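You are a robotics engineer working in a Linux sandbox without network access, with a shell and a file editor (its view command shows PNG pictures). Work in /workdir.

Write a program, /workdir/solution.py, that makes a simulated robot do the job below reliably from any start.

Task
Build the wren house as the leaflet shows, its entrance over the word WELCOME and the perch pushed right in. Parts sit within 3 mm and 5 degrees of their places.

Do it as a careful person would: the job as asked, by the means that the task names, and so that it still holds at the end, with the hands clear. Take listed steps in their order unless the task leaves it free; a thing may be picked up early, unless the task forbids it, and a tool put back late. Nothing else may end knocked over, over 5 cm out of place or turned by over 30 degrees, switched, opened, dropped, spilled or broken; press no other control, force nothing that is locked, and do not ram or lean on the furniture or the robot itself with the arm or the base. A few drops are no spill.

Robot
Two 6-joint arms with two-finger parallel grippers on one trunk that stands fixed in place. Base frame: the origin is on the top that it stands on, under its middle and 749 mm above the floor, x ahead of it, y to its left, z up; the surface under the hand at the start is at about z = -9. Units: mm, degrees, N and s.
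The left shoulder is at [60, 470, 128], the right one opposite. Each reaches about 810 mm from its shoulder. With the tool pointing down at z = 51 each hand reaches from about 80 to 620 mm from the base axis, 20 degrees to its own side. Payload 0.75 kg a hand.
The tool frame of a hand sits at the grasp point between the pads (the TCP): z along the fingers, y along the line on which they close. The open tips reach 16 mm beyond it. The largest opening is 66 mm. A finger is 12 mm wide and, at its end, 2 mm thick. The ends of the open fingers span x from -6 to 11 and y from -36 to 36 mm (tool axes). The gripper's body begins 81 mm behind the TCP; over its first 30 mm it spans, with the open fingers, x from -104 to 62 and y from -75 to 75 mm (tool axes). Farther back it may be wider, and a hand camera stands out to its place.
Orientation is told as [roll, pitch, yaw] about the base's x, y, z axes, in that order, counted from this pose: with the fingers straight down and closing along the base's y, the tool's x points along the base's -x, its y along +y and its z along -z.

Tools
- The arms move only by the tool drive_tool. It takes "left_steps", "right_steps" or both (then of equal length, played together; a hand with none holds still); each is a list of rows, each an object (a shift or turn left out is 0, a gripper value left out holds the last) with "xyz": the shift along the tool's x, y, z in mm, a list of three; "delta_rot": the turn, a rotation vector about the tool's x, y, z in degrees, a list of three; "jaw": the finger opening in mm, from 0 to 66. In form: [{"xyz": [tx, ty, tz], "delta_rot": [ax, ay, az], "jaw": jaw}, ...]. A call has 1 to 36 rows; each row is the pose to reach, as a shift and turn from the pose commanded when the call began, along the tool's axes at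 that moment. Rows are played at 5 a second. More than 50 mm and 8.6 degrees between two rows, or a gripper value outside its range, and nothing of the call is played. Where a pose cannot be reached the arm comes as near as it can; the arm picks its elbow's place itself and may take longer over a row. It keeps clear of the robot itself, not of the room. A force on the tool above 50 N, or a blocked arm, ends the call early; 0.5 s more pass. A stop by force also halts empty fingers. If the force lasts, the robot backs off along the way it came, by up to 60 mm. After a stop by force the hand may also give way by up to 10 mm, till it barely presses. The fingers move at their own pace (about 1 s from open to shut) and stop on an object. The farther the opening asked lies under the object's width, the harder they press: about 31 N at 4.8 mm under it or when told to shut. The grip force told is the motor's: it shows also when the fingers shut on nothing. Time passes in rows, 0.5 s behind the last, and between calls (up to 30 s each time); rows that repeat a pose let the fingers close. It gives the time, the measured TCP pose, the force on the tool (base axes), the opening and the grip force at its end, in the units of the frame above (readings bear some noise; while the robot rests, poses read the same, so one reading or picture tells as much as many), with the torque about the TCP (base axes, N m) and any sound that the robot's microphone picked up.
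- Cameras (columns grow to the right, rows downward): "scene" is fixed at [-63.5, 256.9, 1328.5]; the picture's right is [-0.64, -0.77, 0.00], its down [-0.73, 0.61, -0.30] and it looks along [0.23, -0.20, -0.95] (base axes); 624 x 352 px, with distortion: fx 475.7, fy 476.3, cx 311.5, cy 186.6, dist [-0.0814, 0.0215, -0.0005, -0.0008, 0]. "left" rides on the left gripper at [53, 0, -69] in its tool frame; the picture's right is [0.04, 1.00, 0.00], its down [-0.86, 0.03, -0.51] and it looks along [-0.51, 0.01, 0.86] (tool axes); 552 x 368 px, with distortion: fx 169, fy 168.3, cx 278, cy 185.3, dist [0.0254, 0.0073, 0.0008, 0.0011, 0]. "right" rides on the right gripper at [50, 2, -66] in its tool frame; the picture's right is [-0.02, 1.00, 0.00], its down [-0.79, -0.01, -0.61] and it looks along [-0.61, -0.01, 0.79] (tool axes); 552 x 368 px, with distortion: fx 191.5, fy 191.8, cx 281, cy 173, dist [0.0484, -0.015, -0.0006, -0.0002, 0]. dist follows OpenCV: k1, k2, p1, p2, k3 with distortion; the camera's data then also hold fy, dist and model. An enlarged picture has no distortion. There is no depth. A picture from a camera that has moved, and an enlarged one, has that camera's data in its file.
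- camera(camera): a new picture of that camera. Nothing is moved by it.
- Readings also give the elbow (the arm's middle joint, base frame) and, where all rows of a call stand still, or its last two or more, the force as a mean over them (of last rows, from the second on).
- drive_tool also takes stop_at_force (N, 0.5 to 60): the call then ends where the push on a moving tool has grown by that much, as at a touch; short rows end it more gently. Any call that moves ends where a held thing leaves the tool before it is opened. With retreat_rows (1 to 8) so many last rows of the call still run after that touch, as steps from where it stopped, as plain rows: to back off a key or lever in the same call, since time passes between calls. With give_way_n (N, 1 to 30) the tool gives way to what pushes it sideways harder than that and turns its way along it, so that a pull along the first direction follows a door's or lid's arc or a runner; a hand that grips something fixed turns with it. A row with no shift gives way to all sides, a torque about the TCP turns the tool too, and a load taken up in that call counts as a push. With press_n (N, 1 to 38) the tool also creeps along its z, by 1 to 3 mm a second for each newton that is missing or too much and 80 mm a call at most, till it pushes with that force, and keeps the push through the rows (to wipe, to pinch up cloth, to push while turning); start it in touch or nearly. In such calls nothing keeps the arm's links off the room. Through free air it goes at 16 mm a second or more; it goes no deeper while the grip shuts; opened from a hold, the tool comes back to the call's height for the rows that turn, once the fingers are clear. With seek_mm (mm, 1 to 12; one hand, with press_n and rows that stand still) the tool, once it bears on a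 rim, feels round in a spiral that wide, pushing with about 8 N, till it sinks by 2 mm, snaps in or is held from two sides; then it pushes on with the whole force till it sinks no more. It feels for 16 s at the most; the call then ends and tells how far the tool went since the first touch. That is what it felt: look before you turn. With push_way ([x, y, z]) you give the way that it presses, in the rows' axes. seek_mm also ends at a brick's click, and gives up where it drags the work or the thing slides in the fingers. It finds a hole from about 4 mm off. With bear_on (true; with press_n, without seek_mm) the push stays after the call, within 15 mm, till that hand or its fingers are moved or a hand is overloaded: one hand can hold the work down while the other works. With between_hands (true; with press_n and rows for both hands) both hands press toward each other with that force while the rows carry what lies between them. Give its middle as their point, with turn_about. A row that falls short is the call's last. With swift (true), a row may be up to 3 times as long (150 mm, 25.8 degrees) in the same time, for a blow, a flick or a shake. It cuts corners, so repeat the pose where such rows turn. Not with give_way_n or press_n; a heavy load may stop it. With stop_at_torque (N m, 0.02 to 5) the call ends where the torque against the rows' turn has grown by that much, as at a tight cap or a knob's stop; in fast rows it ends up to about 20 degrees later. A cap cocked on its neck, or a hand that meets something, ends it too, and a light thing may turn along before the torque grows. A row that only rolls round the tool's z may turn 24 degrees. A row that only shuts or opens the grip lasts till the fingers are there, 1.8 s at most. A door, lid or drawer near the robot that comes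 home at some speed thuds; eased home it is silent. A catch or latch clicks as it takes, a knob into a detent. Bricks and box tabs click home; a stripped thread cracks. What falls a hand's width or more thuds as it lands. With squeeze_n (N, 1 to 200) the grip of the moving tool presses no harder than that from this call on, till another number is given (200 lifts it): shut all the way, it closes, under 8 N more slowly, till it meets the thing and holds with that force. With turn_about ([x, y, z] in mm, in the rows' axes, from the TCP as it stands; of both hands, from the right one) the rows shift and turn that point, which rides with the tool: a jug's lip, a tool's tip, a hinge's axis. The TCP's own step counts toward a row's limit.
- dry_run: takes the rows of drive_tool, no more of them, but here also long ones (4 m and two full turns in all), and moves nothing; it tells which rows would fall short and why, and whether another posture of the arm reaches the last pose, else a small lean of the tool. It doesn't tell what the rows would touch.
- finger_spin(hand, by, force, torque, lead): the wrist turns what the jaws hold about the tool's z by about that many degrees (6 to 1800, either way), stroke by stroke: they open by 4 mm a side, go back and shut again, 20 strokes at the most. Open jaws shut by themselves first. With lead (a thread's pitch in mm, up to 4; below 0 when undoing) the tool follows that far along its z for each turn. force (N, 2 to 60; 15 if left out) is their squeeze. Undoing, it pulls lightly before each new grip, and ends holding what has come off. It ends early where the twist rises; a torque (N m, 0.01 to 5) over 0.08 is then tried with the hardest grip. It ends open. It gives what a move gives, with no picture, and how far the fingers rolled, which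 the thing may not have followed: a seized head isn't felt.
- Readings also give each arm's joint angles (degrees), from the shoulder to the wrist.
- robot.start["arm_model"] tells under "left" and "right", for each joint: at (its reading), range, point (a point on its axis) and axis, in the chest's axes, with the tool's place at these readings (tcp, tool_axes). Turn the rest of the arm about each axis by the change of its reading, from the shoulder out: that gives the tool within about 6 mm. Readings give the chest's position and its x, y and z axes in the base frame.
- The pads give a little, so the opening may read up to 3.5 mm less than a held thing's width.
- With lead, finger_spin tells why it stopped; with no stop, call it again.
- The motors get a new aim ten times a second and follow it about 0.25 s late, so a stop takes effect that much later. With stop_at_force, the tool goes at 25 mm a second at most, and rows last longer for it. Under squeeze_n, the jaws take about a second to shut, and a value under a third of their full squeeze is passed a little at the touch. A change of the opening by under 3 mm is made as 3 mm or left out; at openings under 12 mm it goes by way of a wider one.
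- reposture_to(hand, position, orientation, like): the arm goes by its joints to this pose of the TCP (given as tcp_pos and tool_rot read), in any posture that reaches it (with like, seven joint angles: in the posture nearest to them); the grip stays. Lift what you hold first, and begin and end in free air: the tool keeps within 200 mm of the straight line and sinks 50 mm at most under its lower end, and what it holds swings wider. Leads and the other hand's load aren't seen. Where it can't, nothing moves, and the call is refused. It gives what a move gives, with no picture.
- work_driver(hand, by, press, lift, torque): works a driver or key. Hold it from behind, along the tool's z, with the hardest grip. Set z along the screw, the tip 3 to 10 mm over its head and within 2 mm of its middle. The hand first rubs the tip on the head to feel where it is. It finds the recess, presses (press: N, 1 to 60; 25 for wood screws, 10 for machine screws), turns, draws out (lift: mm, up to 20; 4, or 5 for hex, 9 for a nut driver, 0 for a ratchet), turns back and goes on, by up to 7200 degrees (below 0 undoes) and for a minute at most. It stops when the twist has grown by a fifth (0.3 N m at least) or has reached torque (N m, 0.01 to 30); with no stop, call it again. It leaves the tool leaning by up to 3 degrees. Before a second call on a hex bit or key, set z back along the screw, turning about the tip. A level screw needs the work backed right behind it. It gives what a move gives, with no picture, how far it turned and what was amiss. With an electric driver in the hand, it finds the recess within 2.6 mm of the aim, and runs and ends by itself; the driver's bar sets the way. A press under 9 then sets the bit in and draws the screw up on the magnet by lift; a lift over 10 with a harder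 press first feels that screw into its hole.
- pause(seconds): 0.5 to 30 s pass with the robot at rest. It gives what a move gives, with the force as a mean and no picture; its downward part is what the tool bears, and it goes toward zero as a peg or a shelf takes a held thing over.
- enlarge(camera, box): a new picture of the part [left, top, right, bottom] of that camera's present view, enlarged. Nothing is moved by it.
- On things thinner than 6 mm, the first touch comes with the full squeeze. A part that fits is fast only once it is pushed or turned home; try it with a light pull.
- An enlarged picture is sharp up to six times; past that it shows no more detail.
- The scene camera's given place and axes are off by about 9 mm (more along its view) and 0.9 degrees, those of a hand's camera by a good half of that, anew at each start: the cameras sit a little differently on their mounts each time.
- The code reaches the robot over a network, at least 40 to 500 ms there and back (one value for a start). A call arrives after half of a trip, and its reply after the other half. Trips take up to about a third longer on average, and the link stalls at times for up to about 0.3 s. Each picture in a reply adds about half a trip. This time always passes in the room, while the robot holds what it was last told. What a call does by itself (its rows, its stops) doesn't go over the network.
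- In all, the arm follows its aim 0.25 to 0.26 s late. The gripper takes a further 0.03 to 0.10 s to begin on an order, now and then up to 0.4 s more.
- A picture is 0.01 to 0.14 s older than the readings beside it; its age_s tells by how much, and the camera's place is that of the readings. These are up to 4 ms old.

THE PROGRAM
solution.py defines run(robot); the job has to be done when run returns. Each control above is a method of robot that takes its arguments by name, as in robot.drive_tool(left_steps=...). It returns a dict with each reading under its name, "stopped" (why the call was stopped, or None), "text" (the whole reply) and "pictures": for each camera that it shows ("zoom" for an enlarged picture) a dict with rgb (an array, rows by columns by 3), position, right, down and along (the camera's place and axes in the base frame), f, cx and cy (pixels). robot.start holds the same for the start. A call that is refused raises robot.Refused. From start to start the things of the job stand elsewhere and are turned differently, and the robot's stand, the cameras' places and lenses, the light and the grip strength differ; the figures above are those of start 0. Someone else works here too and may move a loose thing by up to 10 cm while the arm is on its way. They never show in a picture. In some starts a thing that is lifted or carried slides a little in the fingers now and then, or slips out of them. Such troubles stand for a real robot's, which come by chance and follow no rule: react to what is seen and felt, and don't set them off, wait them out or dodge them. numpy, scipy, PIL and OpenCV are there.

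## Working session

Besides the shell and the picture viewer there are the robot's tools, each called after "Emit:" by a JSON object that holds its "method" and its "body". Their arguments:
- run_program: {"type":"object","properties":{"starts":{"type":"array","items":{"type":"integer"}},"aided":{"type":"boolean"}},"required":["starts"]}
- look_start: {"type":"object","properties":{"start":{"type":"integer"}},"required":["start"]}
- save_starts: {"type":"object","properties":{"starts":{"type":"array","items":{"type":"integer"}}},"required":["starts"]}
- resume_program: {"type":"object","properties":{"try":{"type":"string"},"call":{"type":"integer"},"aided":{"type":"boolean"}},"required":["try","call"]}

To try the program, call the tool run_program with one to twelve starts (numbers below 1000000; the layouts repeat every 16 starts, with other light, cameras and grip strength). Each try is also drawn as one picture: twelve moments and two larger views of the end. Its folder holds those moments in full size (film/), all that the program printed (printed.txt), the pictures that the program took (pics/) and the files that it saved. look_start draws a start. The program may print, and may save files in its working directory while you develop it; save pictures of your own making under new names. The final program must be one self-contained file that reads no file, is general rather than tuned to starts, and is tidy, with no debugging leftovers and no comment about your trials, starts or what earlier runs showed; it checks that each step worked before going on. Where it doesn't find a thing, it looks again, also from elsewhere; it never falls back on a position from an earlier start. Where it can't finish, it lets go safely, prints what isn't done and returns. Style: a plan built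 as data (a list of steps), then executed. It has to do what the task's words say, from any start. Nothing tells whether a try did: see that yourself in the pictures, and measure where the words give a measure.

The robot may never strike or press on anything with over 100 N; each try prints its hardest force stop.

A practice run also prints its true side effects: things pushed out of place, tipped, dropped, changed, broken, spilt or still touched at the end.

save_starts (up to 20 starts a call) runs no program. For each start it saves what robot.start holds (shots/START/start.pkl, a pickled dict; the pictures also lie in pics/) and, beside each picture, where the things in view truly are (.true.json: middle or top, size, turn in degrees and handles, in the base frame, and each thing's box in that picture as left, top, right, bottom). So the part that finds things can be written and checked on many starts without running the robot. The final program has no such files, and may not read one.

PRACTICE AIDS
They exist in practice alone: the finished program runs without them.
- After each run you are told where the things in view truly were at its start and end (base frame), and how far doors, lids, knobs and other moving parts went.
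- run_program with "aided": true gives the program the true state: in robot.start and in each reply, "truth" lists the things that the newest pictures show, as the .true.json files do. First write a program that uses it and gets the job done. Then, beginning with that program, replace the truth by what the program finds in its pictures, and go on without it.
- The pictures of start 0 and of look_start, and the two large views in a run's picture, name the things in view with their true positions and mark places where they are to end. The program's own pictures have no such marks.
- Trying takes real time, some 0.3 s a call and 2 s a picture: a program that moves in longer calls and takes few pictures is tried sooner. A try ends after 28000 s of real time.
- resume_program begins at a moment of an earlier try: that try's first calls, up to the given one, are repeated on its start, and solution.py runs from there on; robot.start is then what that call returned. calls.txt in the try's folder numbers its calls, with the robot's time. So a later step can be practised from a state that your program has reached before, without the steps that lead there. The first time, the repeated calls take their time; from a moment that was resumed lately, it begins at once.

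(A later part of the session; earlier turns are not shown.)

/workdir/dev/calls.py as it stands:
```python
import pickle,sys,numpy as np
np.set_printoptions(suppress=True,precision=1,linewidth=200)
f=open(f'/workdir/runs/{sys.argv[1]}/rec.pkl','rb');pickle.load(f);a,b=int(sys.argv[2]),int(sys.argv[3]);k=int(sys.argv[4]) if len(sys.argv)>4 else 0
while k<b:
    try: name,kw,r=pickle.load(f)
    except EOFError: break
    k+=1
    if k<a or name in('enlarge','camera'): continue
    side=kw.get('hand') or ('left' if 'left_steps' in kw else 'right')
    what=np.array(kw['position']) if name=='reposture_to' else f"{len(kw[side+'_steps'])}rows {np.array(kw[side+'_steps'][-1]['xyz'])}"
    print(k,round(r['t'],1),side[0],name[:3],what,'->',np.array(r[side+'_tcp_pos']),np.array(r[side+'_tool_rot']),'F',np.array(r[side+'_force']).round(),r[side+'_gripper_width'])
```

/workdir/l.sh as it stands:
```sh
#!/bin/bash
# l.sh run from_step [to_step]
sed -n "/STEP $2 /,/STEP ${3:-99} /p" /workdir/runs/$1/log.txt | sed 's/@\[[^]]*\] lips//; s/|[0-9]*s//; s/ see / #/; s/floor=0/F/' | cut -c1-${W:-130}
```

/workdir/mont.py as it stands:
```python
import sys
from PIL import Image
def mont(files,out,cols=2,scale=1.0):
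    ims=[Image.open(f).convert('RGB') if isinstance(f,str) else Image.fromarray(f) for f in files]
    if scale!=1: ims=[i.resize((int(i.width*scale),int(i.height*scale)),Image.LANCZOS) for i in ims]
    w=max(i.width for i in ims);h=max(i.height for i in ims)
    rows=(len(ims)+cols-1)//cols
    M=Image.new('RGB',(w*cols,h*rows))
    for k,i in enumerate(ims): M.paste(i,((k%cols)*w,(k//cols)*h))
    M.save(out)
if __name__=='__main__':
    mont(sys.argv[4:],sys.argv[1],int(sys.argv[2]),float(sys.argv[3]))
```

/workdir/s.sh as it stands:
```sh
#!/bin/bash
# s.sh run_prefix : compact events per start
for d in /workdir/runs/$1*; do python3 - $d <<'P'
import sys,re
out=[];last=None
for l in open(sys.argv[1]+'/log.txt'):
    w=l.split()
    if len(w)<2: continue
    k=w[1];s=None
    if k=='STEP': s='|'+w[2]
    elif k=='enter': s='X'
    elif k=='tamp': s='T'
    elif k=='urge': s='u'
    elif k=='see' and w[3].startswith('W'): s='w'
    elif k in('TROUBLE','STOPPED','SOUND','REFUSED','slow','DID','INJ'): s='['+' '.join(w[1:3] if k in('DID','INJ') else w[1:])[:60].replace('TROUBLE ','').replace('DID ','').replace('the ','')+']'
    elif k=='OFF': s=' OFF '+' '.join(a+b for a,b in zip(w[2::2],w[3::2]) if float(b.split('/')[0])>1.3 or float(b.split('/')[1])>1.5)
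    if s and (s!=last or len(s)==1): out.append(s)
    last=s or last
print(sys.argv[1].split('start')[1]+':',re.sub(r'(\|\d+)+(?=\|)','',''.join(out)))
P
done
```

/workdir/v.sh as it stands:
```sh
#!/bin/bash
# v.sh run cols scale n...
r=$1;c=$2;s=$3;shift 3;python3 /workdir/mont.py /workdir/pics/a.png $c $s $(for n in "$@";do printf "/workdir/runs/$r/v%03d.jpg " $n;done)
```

```bash
cd /workdir && cat src/g_plan.py src/c_arm.py
```

```text
# ---------------------------------------------------------------- getting about

TRUNK = Shape(METAL, [np.vstack([ring(radius, z, 8) for z in (-20, top)]) for radius, top in ((60, 100), (35, 650))]).done()
SHOULDER = Shape(METAL, [np.vstack([ring(84, z, 12) for z in (-140, 50)])]).done()
LEAFLET = Shape(WHITE, [[(x, y, z) for x, z in ((0, 0), (125, 270), (200, 0)) for y in (-230, 230)]]).done()
RACK_HEIGHT, TRAY_HEIGHT = 22., 5.5


def least_gap(movers, obstacles, limit):
    gap = limit
    for a, b in product(movers, obstacles):
        if np.linalg.norm(a.middle - b.middle) < a.radius + b.radius + gap:
            gap = min(gap, a.gaps(b.outward(b.shape.skin), limit).min(), b.gaps(a.outward(a.shape.skin), limit).min())
    return gap


class Pilot:
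    """Moves one hand about without touching anything, and takes its pictures."""

    MARGIN = 14.

    def __init__(self, world, hand):
        self.world, self.hand, self.arm = world, hand, hand.arm
        self.view = Picture(world.robot.start["pictures"][self.arm.side])

    def load(self):
        return [part for part in self.world.parts if part.bearer is self.hand]

    def solids(self):
        return self.hand.solids(self.arm.q, self.arm.width)

    def obstacles(self, but=(), other_arm=True):
        other = self.world.other(self.hand)
        solids = [part.solid() for part in self.world.parts if part.bearer is not self.hand and part not in but]
        return solids + self.world.fixtures + (other.solids(other.arm.q, other.arm.width) if other_arm else [])

    def movers(self, q):
        """The hand, the forearm and the load at these joint angles."""
        tool = self.hand.pose(q)
        return self.hand.solids(q, self.arm.width) + [Solid(p.shape, tool @ p.local(), self.world.scale()) for p in self.load()]

    def clearance(self, q, obstacles):
        movers = self.movers(q)
        return min(least_gap(movers, obstacles, self.MARGIN), min(map(Solid.lowest, movers)) - self.world.table - RACK_HEIGHT)

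    def length(self, a, b):
        return np.linalg.norm((a - b) * (9, 9, 7, 5, 5, 2.5))

    def route(self, goal):
        """Joint positions through which the hand gets to the goal with room to spare."""
        start, obstacles, random = self.arm.q, self.obstacles(), np.random.default_rng(0)
        ends = [(q, self.clearance(q, obstacles) - 1) for q in (start, goal)]

        def free(q, margin):
            return self.clearance(q, obstacles) >= min([margin] + [gap + margin * self.length(q, end) / 110 for end, gap in ends])

        def aside(q, offset):
            return np.clip(self.arm.ik(moved(self.arm.fk(q), offset)), self.arm.LOW + 1, self.arm.HIGH - 1)

        paths = [[start, goal]]
        for up, down in product((15, 35, 60, 90, 130, 180), repeat=2):
            paths.append([start, aside(start, (0, 0, up)), aside(goal, (0, 0, down)), goal])
        for _ in range(300):
            a, b = (aside(q, (0, 0, random.uniform(10, 150))) for q in (start, goal))
            via = aside(a + (b - a) * random.uniform(0, 1, 2).repeat((5, 1)), random.normal((0, 0, 30), 70))
            paths.append([start, a, via, b, goal])
        paths.sort(key=lambda p: sum(map(self.length, p, p[1:])) + 40 * len(p))
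        for margin, path in product((self.MARGIN, 6, 2), paths):
            stops = np.vstack([np.linspace(a, b, int(self.length(a, b) / 14) + 2) for a, b in zip(path, path[1:])])
            if all(free(q, margin) for q in random.permutation(stops)):
                return path[1:]
        raise Trouble(f"the {self.arm.side} hand finds no free way")

    def joints(self, T):
        q = self.hand.joints_for(T)
        if self.arm.room(q) < -3:
            raise Trouble(f"a place is out of the {self.arm.side} hand's reach")
        return q

    def headroom(self, T):
        """The lowest place straight over T that has room to spare, or T itself if there is no way up."""
        obstacles, gaps = self.obstacles(), []
        for up in range(0, 181, 10):
            q = self.hand.joints_for(moved(T, UP * up))
            gaps.append(self.clearance(q, obstacles))
            if up and (self.arm.room(q) < 1 or gaps[-1] < min(gaps[0] - 1, 2)):
                break
            if gaps[-1] >= self.MARGIN:
                return moved(T, UP * up)
        return T

    def rise(self, height):
        """Goes straight up, as far as the arm can, till the hand and its load are over a height."""
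        ups = np.arange(height - min(map(Solid.lowest, self.movers(self.arm.q))), 0, -15)
        for T in (moved(self.hand.pose(), UP * up) for up in ups):
            q = self.hand.joints_for(T)
            if self.arm.room(q) > 0 and self.clearance(q, self.obstacles()) > 5:
                return self.slide(T, 20)

    def travel(self, T, stride=40.):
        self.slide(self.headroom(self.hand.pose()), 14)
        over = self.headroom(T)
        self.arm.glide(self.route(self.joints(over)), stride)
        self.arm.hop(self.arm.fk(self.arm.aim))
        if over[2, 3] > T[2, 3]:
            self.slide(T)

    def slide(self, T, stride=10.):
        """Goes to T in a straight line."""
        here = self.hand.pose()
        legs = int(np.ceil((sum(apart(here, T)) - 0.3) / 25))
        if legs:
            self.arm.glide([self.joints(nudge(here, delta(here, T) * (k + 1) / legs)) for k in range(legs)], stride)

    def approach(self, T, point, back, tolerance, side=(1, 0, 0)):
        """Backs off and comes up to T, always the same way, till a point on the tool stops within the tolerance."""
        arm, at = self.arm, pose(point)
        goal, swing = arm.fk(self.joints(T)) @ at, unit(np.cross(UP, T[:3, 3] - arm.shoulder))
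        away = 17 * back + swing * np.sign(swing @ (back + 0.2 * np.array(side))) * max(7 - 17 * abs(swing @ back), 0)
        weights = np.kron(np.eye(2), frame_along(back, 0).T) / np.c_[[1, 1, 3, 1.8, 1.8, 0.8]] / tolerance
        for done in range(9):
            miss = delta(arm.fk(arm.q) @ at, goal)
            off, turned = np.linalg.norm((weights @ miss).reshape(2, 3), axis=1) / (1 + 0.08 * done)
            if max(off, turned) < 1:
                break
            aim = nudge(arm.fk(arm.aim) @ at, miss * np.repeat((0.75 if off < 2 else 1, turned > 1), 3)) @ inv(at)
            arm.hop(moved(aim, away))
            arm.hop(aim)

    def advance(self, T, point, way, tries=2):
        """Shifts the tool, without turning it, till a point on it has come as far along a way as it would at T."""
        arm, goal = self.arm, apply(self.arm.fk(self.joints(T)), point)
        for _ in range(tries):
            miss = goal - apply(arm.fk(arm.q), point)
            if miss @ way > 0.9:
                arm.hop(moved(arm.fk(arm.aim), miss))

    def press(self, T, axes, stir):
        """Goes for T although something may be in the way, then stirs by that many mm across the axes' z."""
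        self.slide(T, 5)
        if stir:
            aim, angles = self.arm.fk(self.arm.aim), np.linspace(0, 4 * np.pi, 17)[1:]
            offsets = np.c_[np.cos(angles), np.sin(angles)] * np.minimum(1, 2 * np.sin(angles / 4))[:, None] @ axes[:, :2].T
            self.arm.play([self.arm.ik(moved(aim, (stir + 1.2) * offset)) for offset in offsets])

    def release(self, wider, back):
        """Opens the fingers by so much and draws them straight back."""
        self.arm.grip(self.arm.width + wider)
        self.slide(self.hand.pose() @ shift(z=-back))

    def viewpoint(self, target, direction, distance, roll):
        """The tool pose at which the camera sees the target along a direction, clear of the fingers."""
        sight = self.hand.lens()[:3, :3] @ unit((0, -0.32, 1))
        R = frame_along(direction, roll) @ frame_along(sight, 0).T
        return pose(target - distance * unit(direction) - R @ self.hand.lens()[:3, 3], R)

    def picture(self, points=None, box=None):
        """A new picture, enlarged to a box or to the points of interest if there are any."""
        side, size = self.arm.side, self.view.size
        if points is not None:
            uv = np.clip(self.view.project(apply(inv(self.hand.camera()), points)), 0, size)
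            half = size / 2 * np.clip(((np.ptp(uv, axis=0) + 24) / size).max(), 0.2, 0.75)
            centre = np.clip((uv.min(0) + uv.max(0)) / 2, half, size - half)
            box = np.r_[centre - half, centre + half]
        if box is None:
            data = self.world.robot.camera(camera=side)["pictures"][side]
        else:
            data = self.world.robot.enlarge(camera=side, box=[int(edge) for edge in box])["pictures"]["zoom"]
        picture = Picture(data, self.hand, self.world.other(self.hand))
        self.arm.q = picture.q
        return picture


# ---------------------------------------------------------------- arms

class Trouble(Exception):
    """A step did not go as it should."""


def hand_pose(position, roll_pitch_yaw):
    return pose(position, Rotation.from_euler("xyz", roll_pitch_yaw, degrees=True).as_matrix() @ np.diag([-1., 1., -1.]))


class Arm:
    """One arm as its motors tell it: kinematics, the last readings, and moves that allow for joint friction."""

    LOW = np.array([-170., -95., 24., -165., 14., -170.])
    HIGH = np.array([170., 66., 165., 165., 121., 170.])
    UPPER, FORE, TOOL = np.array([59.55, 0., 300.]), 300., 199.7
    WEIGHTS = [(1, 8.8, (30, 0, 200)), (2, 7.8, (0, 0, 170)), (5, 9.8, (0, 0, 80))]      # link, newtons, where
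    SAG = np.array([0., 0.12, 0.112, 0.65, 0.4, 0.])            # degrees that a joint yields for each N m of weight,
    YIELD = np.array([0.85, 0.2, 0.2, 0.7, 0.5, 3.])            # and for each N m of a push
    SLACK = np.array([0.16, 0.25, 0.15, 0.12, 0.12, 0.18])      # a joint sticks till its aim is this far off,
    DRAG = np.array([0., 0.064, 0.075, 0.2, 0.35, 0.])          # and this much farther for each N m

    def __init__(self, robot, side):
        self.robot, self.side = robot, side
        self.sign = 1 if side == "left" else -1
        self.shoulder = np.array([60., 470. * self.sign, 128.])
        self.read(robot.start)
        self.aim, self.trim = self.q, 0.
        self.told_mount = inv(self.fk(self.q)) @ Picture(robot.start["pictures"][side]).frame

    def links(self, q):
        """The frames behind each of the six joints, and the tool's."""
        frames = [pose(self.shoulder, rot(z=q[0]))]
        for step in (turn(y=q[1]), pose(self.UPPER, rot(y=q[2])), pose((0, 0, self.FORE), rot(z=q[3])),
                     turn(y=q[4]), turn(z=q[5]), shift(z=self.TOOL)):
            frames.append(frames[-1] @ step)
        return frames

    def fk(self, q):
        return self.links(q)[-1]

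    def jacobian(self, q, point):
        """Shift of a point on the tool, and the tool's turn, for one degree at each joint."""
        frames = self.links(q)[:6]
        axes = np.array([T[:3, k] for T, k in zip(frames, (2, 1, 1, 2, 1, 2))])
        return np.c_[np.radians(np.cross(axes, point - np.array(frames)[:, :3, 3])), axes].T

    def ik(self, T):
        wrist = T[:3, 3] - self.TOOL * T[:3, 2] - self.shoulder
        upper, lean = np.linalg.norm(self.UPPER), np.arctan2(self.UPPER[0], self.UPPER[2])
        bend = np.arccos(np.clip((wrist @ wrist - upper ** 2 - self.FORE ** 2) / (2 * upper * self.FORE), -1, 1))
        rise = np.arctan2(np.hypot(*wrist[:2]), wrist[2])
        rise -= np.arctan2(self.FORE * np.sin(bend), upper + self.FORE * np.cos(bend))
        q = np.degrees([np.arctan2(wrist[1], wrist[0]), rise - lean, bend + lean])
        M = (rot(z=q[0]) @ rot(y=q[1] + q[2])).T @ T[:3, :3]
        return np.r_[q, np.degrees([np.arctan2(M[1, 2], M[0, 2]), np.arccos(np.clip(M[2, 2], -1, 1)),
                                    np.arctan2(M[2, 1], -M[2, 0])])]

    def lead(self, q, way=0., push=(0, 0, 0)):
        """The aim at which joints that move this way (-1, 1, or 0 for at rest) stand at q and push with a force."""
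        def torques(link, force, where):
            return np.degrees(force @ self.jacobian(q, apply(frames[link], where))[:3]) * (np.arange(6) <= link) / 1000

        frames = self.links(q)
        weight, load = sum(torques(link, (0, 0, newtons), where) for link, newtons, where in self.WEIGHTS), torques(6, push, FINGERTIP)
        return q + self.SAG * weight + self.YIELD * load + way * (self.SLACK + self.DRAG * abs(weight + load))

    def room(self, q):
        """Degrees left to the nearest joint limit."""
        return min((q - self.LOW).min(), (self.HIGH - q).min())

    def read(self, reply):
        self.q = self.ik(hand_pose(reply[self.side + "_tcp_pos"], reply[self.side + "_tool_rot"]))
        self.width, self.posture = reply[self.side + "_gripper_width"], list(reply[self.side + "_joint angles"])
        if reply.get("stopped") or "out of reach" in reply.get("text", ""):
            self.aim = self.lead(self.q)
            raise Trouble(f"the {self.side} arm " + (reply["stopped"] or "fell short"))

    def play(self, aims, jaw=None):
        """Plays joint aims, one a row."""
        for first in range(0, len(aims), 36):
            back, batch = inv(self.fk(self.aim)), aims[first:first + 36]
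            rows = [dict(xyz=T[:3, 3].tolist(), delta_rot=rotvec(T).tolist()) for T in (back @ self.fk(q) for q in batch)]
            if jaw is not None:
                rows[0]["jaw"] = float(np.clip(jaw, 0, 66))
            reply = self.robot.drive_tool(**{self.side + "_steps": rows})
            self.aim = batch[-1]
            self.read(reply)

    def hop(self, T):
        """Aims at a pose nearby outright, which lands more exactly than rows do."""
        if self.room(self.ik(T)) < -5:
            raise Trouble(f"a place is out of the {self.side} hand's reach")
        angles = Rotation.from_matrix(T[:3, :3] @ np.diag([-1., 1., -1.])).as_euler("xyz", degrees=True)
        try:
            reply = self.robot.reposture_to(hand=self.side, position=T[:3, 3].tolist(), orientation=angles.tolist(), like=self.posture)
        except self.robot.Refused:
            self.play(self.ramp([self.aim, self.ik(T)], 5))
        else:
            self.aim = self.ik(T)
            self.read(reply)

    def ramp(self, stops, stride):
        """Joint aims through the stops that begin and end gently, with at most stride mm between two."""
        fine = np.vstack([np.linspace(a, b, 12, endpoint=False) for a, b in zip(stops, stops[1:])] + [stops[-1]])
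        frames = [self.fk(q) for q in fine]
        steps = np.array([apart(A, B) for A, B in zip(frames, frames[1:])]) / (stride, min(7.5, stride / 3))
        way = np.r_[0, np.cumsum(steps.max(1) + 1e-9)]
        n = int(way[-1]) + 3
        paces = np.minimum(np.minimum((np.arange(n) + 1) / 2, (n - np.arange(n)) / 3.5), 1)
        return list(np.transpose([np.interp(np.cumsum(paces) / paces.sum() * way[-1], way, joint) for joint in fine.T]))

    def glide(self, path, stride):
        """Goes through joint positions, aiming past each by what the friction holds back."""
        stops = [self.aim]
        for before, q in zip([self.q] + list(path), path):
            stops += [self.lead(end, np.clip((q - before) / 0.1, -1, 1)) for end in (before, q)]
        self.play(self.ramp(stops, stride))

    def lean(self, q, force, way=0.):
        """Stands at q and pushes from there with a force; each call makes up for more of what the joints are off by."""
        self.trim = self.trim + 0.35 * (q - self.q)
        self.play(self.ramp([self.aim, self.lead(q, way, force) + self.trim + 0.4 * (q - self.q)], 5))

    def relax(self, share=1.):
        """Lets up on what the arm presses, by this share."""
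        self.play(self.ramp([self.aim, self.aim + share * (self.lead(self.q) - self.aim)], 12))

    def grip(self, jaw):
        self.play([self.aim] * (3 + int(abs(jaw - self.width) / 12)), jaw)
```

```bash
cd /workdir && ./v.sh 037_start138 1 0.8 27 28 29 && cd dev && python3 calls.py 037_start138 180 192
```

```text
182 274.5 l dri 7rows [-0.8  0.4 -2.8] -> [249.4  -2.7 115.2] [   0.2   -1.4 -179.8] F [  7. -18.   2.] 15.1
185 277.0 l dri 3rows [ 1.3 -0.2  4. ] -> [249.2  -3.  115. ] [   0.3   -1.3 -179.8] F [  4. -10.   3.] 15.1
186 279.0 l dri 3rows [0. 0. 0.] -> [248.9  -2.3 114.9] [   0.1   -1.4 -179.9] F [-4.  9. -4.] 22.0
187 281.2 l dri 7rows [ -1.5   0.3 -49.7] -> [249.4  -3.3 153.4] [  0.2  -1.4 179.9] F [ 2. -2. -6.] 22.0
190 285.3 l dri 6rows [  0.5   2.  -13.8] -> [249.3  -2.9 182.9] [  0.2  -1.4 179.8] F [-7. 16. -7.] 22.0
191 289.9 l dri 18rows [ 118.8 -172.7   -8. ] -> [367.9 167.1 190.3] [-47.3 -27.3 -71.6] F [ 1. -0.  4.] 22.0
192 290.8 l rep [369.7 167.6 192.9] -> [368.7 167.7 189.5] [-47.4 -27.2 -71.4] F [-2.  0.  2.] 22.0
```

View /workdir/pics/a.png

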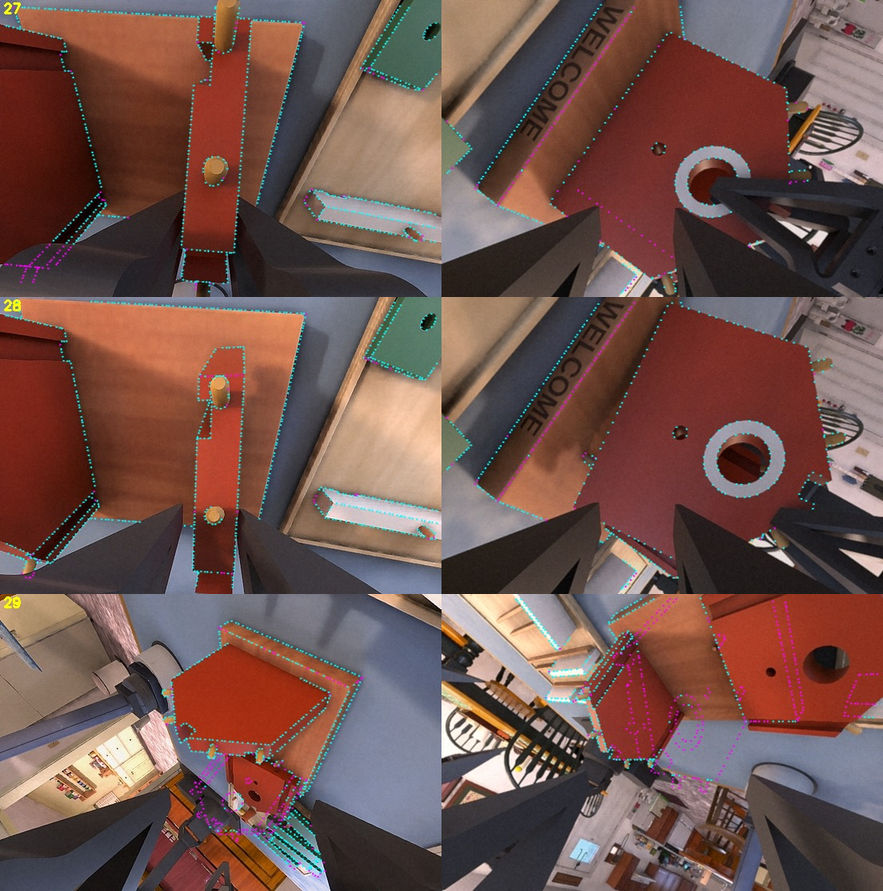

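```bash
cd /workdir && ./s.sh 037; W=150 ./l.sh 037_start116 14 15 | head -50
```

```text
113: |2w|3uu|4XX|7wXwXw|10ww|14ww|15 OFF boa1.5/0.4
116: |1w|7w|8uXX|10w|11u|14w[perch isn't where it was][REFUSED reposture_to it found no way there; nothing moved][right arm fell short]www[perch isn't where it was][refind]wwwwwwwT|15 OFF boa1.8/1.4 boa1.5/0.3 boa2.2/0.7 per1.0/1.9
118: |3w|5Xw|7ww|8uuXuX|10ww|12w|14ww[fingers missed perch][refind]www[perch isn't where it was][refind]wwwwwwwwwT|15 OFF boa1.5/0.4 boa1.9/1.6 per1.7/0.4
121: |1w|3u|4w|14[set_down]wwXwwwwwwwwXwwwwwwwTwwTT[perch won't go home][reckon]wwTwwTwT[perch won't go home][reckon]TTwwT|15 OFF pla1.4/0.4 per1.5/4.4
123: |1ww|4T|12w|14ww|15 OFF boa1.5/0.2 per1.5/0.3
125: |3w|7wwX|10w|12w|14www|15 OFF boa1.7/0.9
130: |7ww|14www|15 OFF boa0.3/1.6
135: |4X|8XX|14wwwT|15 OFF boa0.4/1.6 per1.2/1.6
138: |1w|3w[entrance gable won't go home]w[entrance gable fell][right hand finds no place to look from][entrance gable is lost][right hand finds no place to look from][entrance gable is lost][right hand finds no place to look from][a place is out of right hand's reach][entrance gable is lost][right hand finds no place to look from][entrance gable is lost][right hand finds no place to look from][entrance gable is lost][right hand finds no place to look from][entrance gable is lost][right hand finds no place to look from][entrance gable is lost][right hand finds no place to look from][entrance gable is lost]
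143: |3w|6uu|8X|10ww|14ww|15 OFF boa0.3/1.9
96: |1w[floor isn't where it was][right hand finds no place to look from][refind]w|3w|5w|6w|11w|14w|15 OFF 
98: |7w|8uX|14w|15 OFF per1.4/0.3
788 STEP 14 perch, pushed right in real 1607 cpu 168
788 grasp right 9.5 jaw 31 tip [ -0.   -0.9 -24.4] z [-0.  -1.   0.3] q [ 50.  79.  71. 119. 140. -18.]
792 #165 Wperch=0.76 @[244.9 -335.1 5.8 83. ]
792 TROUBLE the perch isn't where it was
796 grasp right 7.6 jaw 31 tip [ -0.   -0.9 -24.4] z [-0.  -0.8  0.6] q [  70.   66.  115. -166.  135. -138.]
801 #166 perch=0.87 @[245.2 -334.8 5.3 83. ]
804 #167 perch=0.76 @[245.3 -334.7 5.2 83. ]
806 REFUSED reposture_to it found no way there; nothing moved
807 TROUBLE the right arm fell short
812 grasp right 8.0 jaw 31 tip [ -0.   -0.9 -24.4] z [-0.  -0.8  0.6] q [  70.   67.  114. -166.  134.   42.]
816 #168 WWperch=0.53 @[244.2 -334.6 5.7 82.9]
819 #169 WWperch=0.45 @[243.3 -334.8 5.7 82.9]
823 #170 WWperch=0.43 @[243.3 -334.8 5.6 83. ]
823 TROUBLE the perch isn't where it was
842 DID refind [   0.1    0.     1.   245.4    1.    -0.    -0.1 -335.7   -0.     1.    -0.     5.1]
846 grasp right 8.8 jaw 31 tip [ -0.   -0.9 -24.4] z [-0.  -1.   0.3] q [ 50.  79.  71. 119. 140. -18.]
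850 #171 WWperch=0.70 @[245.1 -335. 5.5 82.8]
853 #172 WWperch=0.61 @[244.6 -334.8 5.8 82.8]
855 #173 WWperch=0.50 @[244.1 -334.6 5.8 82.8]
857 grip 9.9
859 #174 WWperch=0.54 lips [5.9 -3.4 304.2] ang [24.4 95.4 23.3] d[-0.4 -0.1 0.2 0.1 -0.9 0.3]
862 #175 F.88 @[255. -0.6 9. -0.3]
866 #176 F.79 perch=0.62  [1.8 1.5 34.4] ang [-0.3 -0.1 -0.2] d[-0.4 -0.2 0.2 0.1 -0.6 0.4]
869 #177 F.77 perch=0.59  [-0.2 1.7 23.7] ang [-0.2 0.1 -0.1] d[-0.5 -0.2 0.3 0.1 -0.6 0.4]
875 #178 F.73 perch=0.61  [-0.2 1.8 23.5] ang [-0.2 -0.1 -0.1] d[-0.5 -0.2 0.3 0.1 -0.6 0.3]
879 #179 F.75 perch=0.59  [0. 0.1 17.6] ang [-0.1 -0.2 -0.1] d[-0.5 -0.2 0.3 0.1 -0.7 0.3]
882 #180 F.74 perch=0.65  [0.1 0.5 13.4] ang [-0.3 0.4 -0.1] d[-0.5 -0.2 0.3 0.1 -0.5 0.4]
883  lean l 4 off [-0.9 -2.3  1.3 -0.1 -0.  -0. ] trim [0. 0. 0. 0. 0. 0.] F [ 3.  0. -1.]
884  lean r 4 off [ 0.7  0.   0.3 -0.2 -0.1 -0.1] trim [ 0.  0.  0. -0.  0.  0.] F [ -2. -11.   2.]
885 #181 F.64 perch=0.61  [0.1 0.4 13.4] ang [-0.3 0.5 -0.2] d[-0.5 -0.2 0.4 0.1 -0.6 0.4]
886  lean l 7 off [-1.6 -1.5  0.7  0.   0.1 -0.2] trim [0.1 0.  0.1 0.  0.1 0.1] F [ 0.  2. -2.]
887  lean r 7 off [-0.3  0.4  0.1 -0.2  0.  -0.2] trim [-0.  -0.   0.1  0.  -0.1 -0. ] F [ -0. -12.   2.]
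888 #182 F.66 perch=0.58  [-0. 0.3 13.5] ang [-0.1 0.3 -0.1] d[-0.5 -0.2 0.4 0.1 -0.8 0.4]
889  lean l 9 off [-1.4 -1.6  1.6 -0.3  0.1 -0.3] trim [ 0.2  0.   0.1 -0.   0.1  0.2] F [ 3.  4. -0.]
890  lean r 9 off [-0.1  0.8  0.6 -0.1 -0.3  0.1] trim [-0.  -0.1  0.1 -0.  -0.2 -0. ] F [ -3. -14.   0.]
891 #183 F.72 perch=0.61  [-0.1 0. 12.4] ang [0.1 0. -0.3] d[-0.7 -0.2 0.5 0.1 -0.9 0.4]
892  lean l 9 off [-0.8 -1.7  1.7 -0.3 -0.2 -0.4] trim [ 0.3  0.1  0.2 -0.1  0.   0.3] F [4. 6. 1.]
893  lean r 9 off [-0.1  0.6  0.5 -0.1 -0.3  0.1] trim [-0.1 -0.1  0.1  0.1 -0.3 -0.1] F [ -2. -17.   1.]
894 #184 F.81 perch=0.61  [0. 0. 11.4] ang [0.1 0.1 -0.4] d[-0.7 -0.2 0.6 0.1 -0.8 0.4]
895  lean l 9 off [-0.6 -1.7  1.8 -0.4 -0.3 -0.4] trim [ 0.4  0.1  0.2 -0.1 -0.1  0.3] F [3. 3. 1.]
896  lean r 9 off [ 0.   0.9  0.5 -0.1 -0.3  0.2] trim [-0.2 -0.1  0.1  0.2 -0.4 -0.1] F [ -1. -18.   0.]
897 #185 F.84 perch=0.61  [0. -0. 10.4] ang [0.2 0. -0.3] d[-0.7 -0.2 0.6 0.1 -0.9 0.4]
898  lean l 9 off [ 0.1 -1.6  1.1 -0.3 -0.4 -0.1] trim [ 0.4  0.1  0.3 -0.1 -0.2  0.2] F [ 4.  3. -0.]
899  lean r 9 off [-0.2  1.7  0.8 -0.  -0.2  0.2] trim [-0.2 -0.   0.1  0.2 -0.4 -0.2] F [ -1. -19.   0.]
900 #186 F.92 perch=0.61  [-0. -0.1 9.2] ang [0.2 -0. -0.3] d[-0.6 -0.2 0.6 0.1 -0.8 0.4]
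901  lean l 9 off [-1.4 -0.9  0.9 -0.1  0.2 -0.3] trim [ 0.4  0.1  0.3  0.1 -0.2 -0. ] F [-1.  5.  1.]
902  lean r 9 off [-1.6  2.3  0.6  0.2  0.4  0.1] trim [-0.2 -0.   0.1  0.4 -0.4 -0.2] F [ -2. -18.   1.]
903 #187 F.92 perch=0.62  [-0.1 -0.1 7.6] ang [0.5 -0.1 0.3] d[-0.5 -0.2 0.4 0.1 -0.8 0.4]
904  lean l 9 off [ 0.5 -0.8  1.  -0.3 -0.5 -0.1] trim [ 0.5  0.1  0.4 -0.1 -0.2  0.1] F [2. 4. 1.]
905  lean r 9 off [-1.3  2.5  0.5  0.   0.1  0. ] trim [-0.3  0.1  0.   0.2 -0.3 -0.1] F [ -2. -18.   1.]
```

```bash
cd /workdir && cat src/b_parts.py; W=150 ./l.sh 037_start118 14 15 | head -24
```

```text
# ---------------------------------------------------------------- the kit, at its nominal size

WOOD, RED, WHITE, GREEN, YELLOW, TABLE, DOWEL, METAL = range(8)
FLOOR_THICKNESS, FLOOR_PEG_HEIGHT, PEG_HEIGHT, PEG_RADIUS = 18., 14., 12., 3.
MIDDLE, HALF_SPAN = 15., 56.6           # the gables stand this far either side of the house's middle
APEX, PITCH = 128., 35.
UPPER_PEG, LOWER_PEG = 31.75, 72.55     # along the slope, from the apex
PERCH_HEIGHT, TENON = 40., 15.
FLOOR_PEGS = [(x, MIDDLE + y) for x in (-30., 30.) for y in (-HALF_SPAN, HALF_SPAN)]


def on_slope(side, distance):
    return shift(z=APEX) @ turn(y=side * PITCH) @ shift(x=side * distance)


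def add_peg(shape, T, height=PEG_HEIGHT):
    shape.add_lathe(T, [(PEG_RADIUS, 0), (PEG_RADIUS, height - 1.5), (PEG_RADIUS - 1.2, height)], DOWEL, True, 24)


def floor_shape():
    """Origin in the middle of the top; WELCOME is on the -y edge, the one farther from the pegs."""
    shape = Shape(WOOD, [box(-80, 80, -90, 90, -FLOOR_THICKNESS, 0)], 2.)
    for x, y in FLOOR_PEGS:
        add_peg(shape, shift(x, y), FLOOR_PEG_HEIGHT)
    return shape.done()


def gable_shape(entrance):
    """Origin in the middle of the foot; the grooves are on the +y face."""
    def strip(x0, x1, back):
        return [(x, y, z) for x in (x0, x1) for y in (-8, back) for z in (0, APEX - abs(x) * np.tan(np.radians(PITCH)))]

    pieces = [box(-7.35, 7.35, -8, 8, 0, 112)]
    for k in (-1, 1):
        pieces += [strip(k * 7.35, k * 48.6, 8), strip(k * 48.6, k * 59.4, 3.1), strip(k * 59.4, k * 66, 8)]
    shape = Shape(RED, pieces)
    for k in (-1, 1):
        for distance in (UPPER_PEG, LOWER_PEG):
            add_peg(shape, on_slope(k, distance))
        if entrance:
            for z, radius in [(78, 14), (PERCH_HEIGHT, 4)] + [(78, 21)] * (k > 0):
                shape.add_circle(shift(z=z) @ turn(x=90 * k), radius, 8, (0, 1), (0, 1), RED)
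    return shape.done()


def slat_shape():
    shape = Shape(GREEN, [box(-20, 20, -80, 80, 0, 9)])
    for y in (-HALF_SPAN, HALF_SPAN):
        shape.add_circle(shift(y=y), 3.6, 9, (0, 1), (0, 1), GREEN)
    return shape.done()


def beam_shape():
    cuts = [-80, -65.4, -47.6, 47.6, 65.4, 80]
    shape = Shape(WHITE, [box(cuts[k], cuts[k + 1], -7, 7, 5 * (k % 2), 30) for k in range(5)])
    add_peg(shape, shift(z=30))
    return shape.done()


def pot_shape():
    shape = Shape(RED)
    shape.add_lathe(pose(), [(12, 0), (9.65, 31), (12, 31), (12, 36)], RED)
    shape.add_circle(pose(), 7, 36, (0, 1), (0, 1), RED)
    return shape.done()


def perch_shape():
    """Origin at the shoulder; the thin end points along +z."""
    shape = Shape(YELLOW)
    shape.add_lathe(pose(), [(5, -42), (6, -41), (6, 0), (4, 0), (4, TENON - 1.5), (3, TENON)], YELLOW)
    return shape.done()


SHAPES = {"floor": floor_shape(), "entrance gable": gable_shape(True), "plain gable": gable_shape(False),
          "board": Shape(WHITE, [box(-52.5, 52.5, -5, 5, 0, 40)], 1.).done(), "slat": slat_shape(),
          "beam": beam_shape(), "pot": pot_shape(), "perch": perch_shape()}
GABLES, ROUND = ("plain gable", "entrance gable"), ("pot", "perch")
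WALLS, RAIL_HEIGHT = (*GABLES, "board"), 13.

# The gripper in its tool frame. Finger sections are (z, from x, to x, from y, to y), y counted from the pad.
FINGERTIP = np.array([2.7, 0., 16.3])
FINGER_SECTIONS = [(16.3, -2., 7.7, 0.2, 1.5), (-32., -14.7, 19.4, 3.6, 20.6), (-60., -22., 26., 4., 24.)]


def finger_shape(side):
    sections = [box(x0, x1, side * y0, side * y1, z, z)[::2] for z, x0, x1, y0, y1 in FINGER_SECTIONS]
    return Shape(METAL, [np.vstack(pair) for pair in zip(sections, sections[1:])]).done()


FINGERS = {side: finger_shape(side) for side in (-1, 1)}
PALM = Shape(METAL, [box(-17, 20, -60, 60, -81, -60), box(-33, 27, -75, 75, -108, -81), box(36, 68, -20, 20, -94, -63),
                     box(-115, -33, -22, 22, -150, -102), box(-35, 35, -35, 35, -225, -108)]).done()
FOREARM = Shape(METAL, [box(-32, 32, -36, 36, -30, 320)]).done()
767 STEP 14 perch, pushed right in real 1699 cpu 177
767 grasp right 6.9 jaw 32 tip [ -0.  -1. -26.] z [-0.  -0.8  0.6] q [  69.   65.  116. -166.  135. -136.]
771 #169 Wperch=0.72 @[285.4 -331.9 9.9 86.5]
774 #170 WWperch=0.66 @[285.3 -332. 9.8 86.5]
777 #171 perch=0.63 @[285.3 -331.9 10. 86.6]
779 grip 17.7
781 TROUBLE the fingers missed the perch
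801 DID refind [   0.1   -0.     1.   285.1    1.     0.    -0.1 -331.2    0.     1.     0.     9.6]
805 grasp right 7.1 jaw 32 tip [ -0.  -1. -26.] z [-0.  -0.8  0.6] q [ 55.  70. 103. 150. 138.   4.]
809 #172 WWperch=0.58 @[284.7 -330.7 10.8 86.7]
812 #173 WWperch=0.54 @[283.8 -330.7 11. 86.8]
818 #174 WWperch=0.43 @[284. -330.3 10.8 86.8]
818 TROUBLE the perch isn't where it was
837 DID refind [   0.1   -0.     1.   285.1    1.     0.    -0.1 -331.3    0.     1.     0.    10.6]
841 grasp right 7.4 jaw 32 tip [ -0.  -1. -26.] z [-0.  -1.   0.3] q [ 50.  78.  72. 121. 141. -15.]
845 #175 WWperch=0.73 @[284.9 -330.7 10.6 86.6]
848 #176 perch=0.70 @[284.1 -330.8 11. 86.7]
850 #177 WWperch=0.60 @[283.9 -330.7 11. 86.8]
852 grip 10.7
854 #178 WWperch=0.60 lips [41.8 -2. 301.4] ang [23.8 91.9 23.6] d[-0.1 0.1 0.6 -0. -0.7 -0. ]
857 #179 F.78 @[253.1 3.6 14.3 0.8]
861 #180 F.72 perch=0.63  [-0.4 0.4 35.6] ang [-0.1 -0. -0.2] d[0.1 -0. 0.4 0. -0.4 0. ]
864 #181 F.71 perch=0.62  [0.5 -0.2 24.9] ang [-0. -0. -0.2] d[0.1 -0. 0.5 0. -0.4 0. ]
870 #182 F.78 perch=0.59  [0.5 -0.1 24.7] ang [0. -0.2 -0.2] d[0.1 -0. 0.4 -0. -0.4 -0. ]
```

```bash
cd /workdir && python3 mont.py pics/a.png 3 0.75 runs/037_start116/v165.jpg runs/037_start116/v167.jpg runs/037_start116/v170.jpg runs/037_start118/v169.jpg runs/037_start118/v171.jpg runs/037_start118/v174.jpg; cd dev; python3 calls.py 037_start116 800 810; python3 calls.py 037_start118 772 781
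```

```text
800 945.6 r dri 3rows [0. 0. 0.] -> [ 210.2 -323.2   73.6] [  2.2  34.7 179. ] F [0. 1. 5.] 40.2
802 947.3 r dri 3rows [0. 0. 0.] -> [ 210.1 -323.2   73.5] [  2.5  34.7 179.7] F [-1.  4.  1.] 31.2
803 949.1 r dri 6rows [-17.5  -0.6  24.4] -> [ 210.7 -323.1   43.6] [  2.2  34.4 179.3] F [-2.  1.  6.] 31.2
805 950.2 r rep [ 214.7 -327.4   61.4] -> [ 212.8 -331.    56.1] [   3.4   34.2 -179.7] F [-1. -1. -7.] 31.2
806 951.0 r rep [ 209.9 -322.3   44.4] -> [ 210.4 -322.9   44.4] [  1.9  34.2 178.7] F [1. 1. 4.] 31.2
807 952.9 r dri 8rows [-17.4  -1.1  22.5] -> [ 209.8 -321.8   25.7] [  2.   34.3 178.9] F [1. 1. 5.] 31.2
808 954.3 l dri 3rows [-0.3 -2.3  4.2] -> [296.6 497.3 227.5] [  0.7  -1.1 -68.6] F [7. 1. 4.] 15.2
809 955.1 l rep [296.3 497.7 231.4] -> [296.6 497.3 227.4] [  0.7  -1.1 -68.6] F [6. 1. 4.] 15.2
810 957.9 r dri 11rows [ 68.3   1.4 -94.8] -> [ 210.9 -323.8  137.4] [  2.1  35.5 178.8] F [ 0.  0. -7.] 31.2
772 981.0 r dri 3rows [0. 0. 0.] -> [ 245.8 -326.7   74.1] [  0.6  34.5 179.5] F [-1. -2. -2.] 32.4
773 982.6 r dri 5rows [-16.4  -2.7  22.7] -> [ 245.2 -325.5   45.7] [  0.7  34.1 178.8] F [-0. -1.  4.] 32.4
775 984.1 r rep [ 246.1 -323.5   20.6] -> [ 245.6 -323.1   21.5] [  0.5  34.3 178.9] F [-0.  0.  5.] 32.4
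776 984.9 r rep [ 246.1 -325.5   18.8] -> [ 245.3 -324.9   18.7] [  0.6  34.2 179. ] F [-2.  2.  6.] 32.4
778 986.5 r dri 3rows [ 1.9 -2.6 -1.4] -> [ 245.5 -325.    18.8] [  0.5  34.3 178.8] F [-1. -2.  1.] 32.4
779 988.5 r dri 5rows [0. 0. 0.] -> [ 245.5 -325.    18.8] [  0.5  34.3 178.8] F [-1. -1.  1.] 17.7
780 990.2 r dri 4rows [0. 0. 0.] -> [ 245.6 -324.4   18.8] [  0.4  34.3 179.1] F [-1.  2.  2.] 31.7
781 992.6 r dri 9rows [ 38.   -3.7 -52.3] -> [ 245.5 -323.1   78.9] [  0.4  34.6 179.2] F [ 1.  1. -8.] 31.7
```

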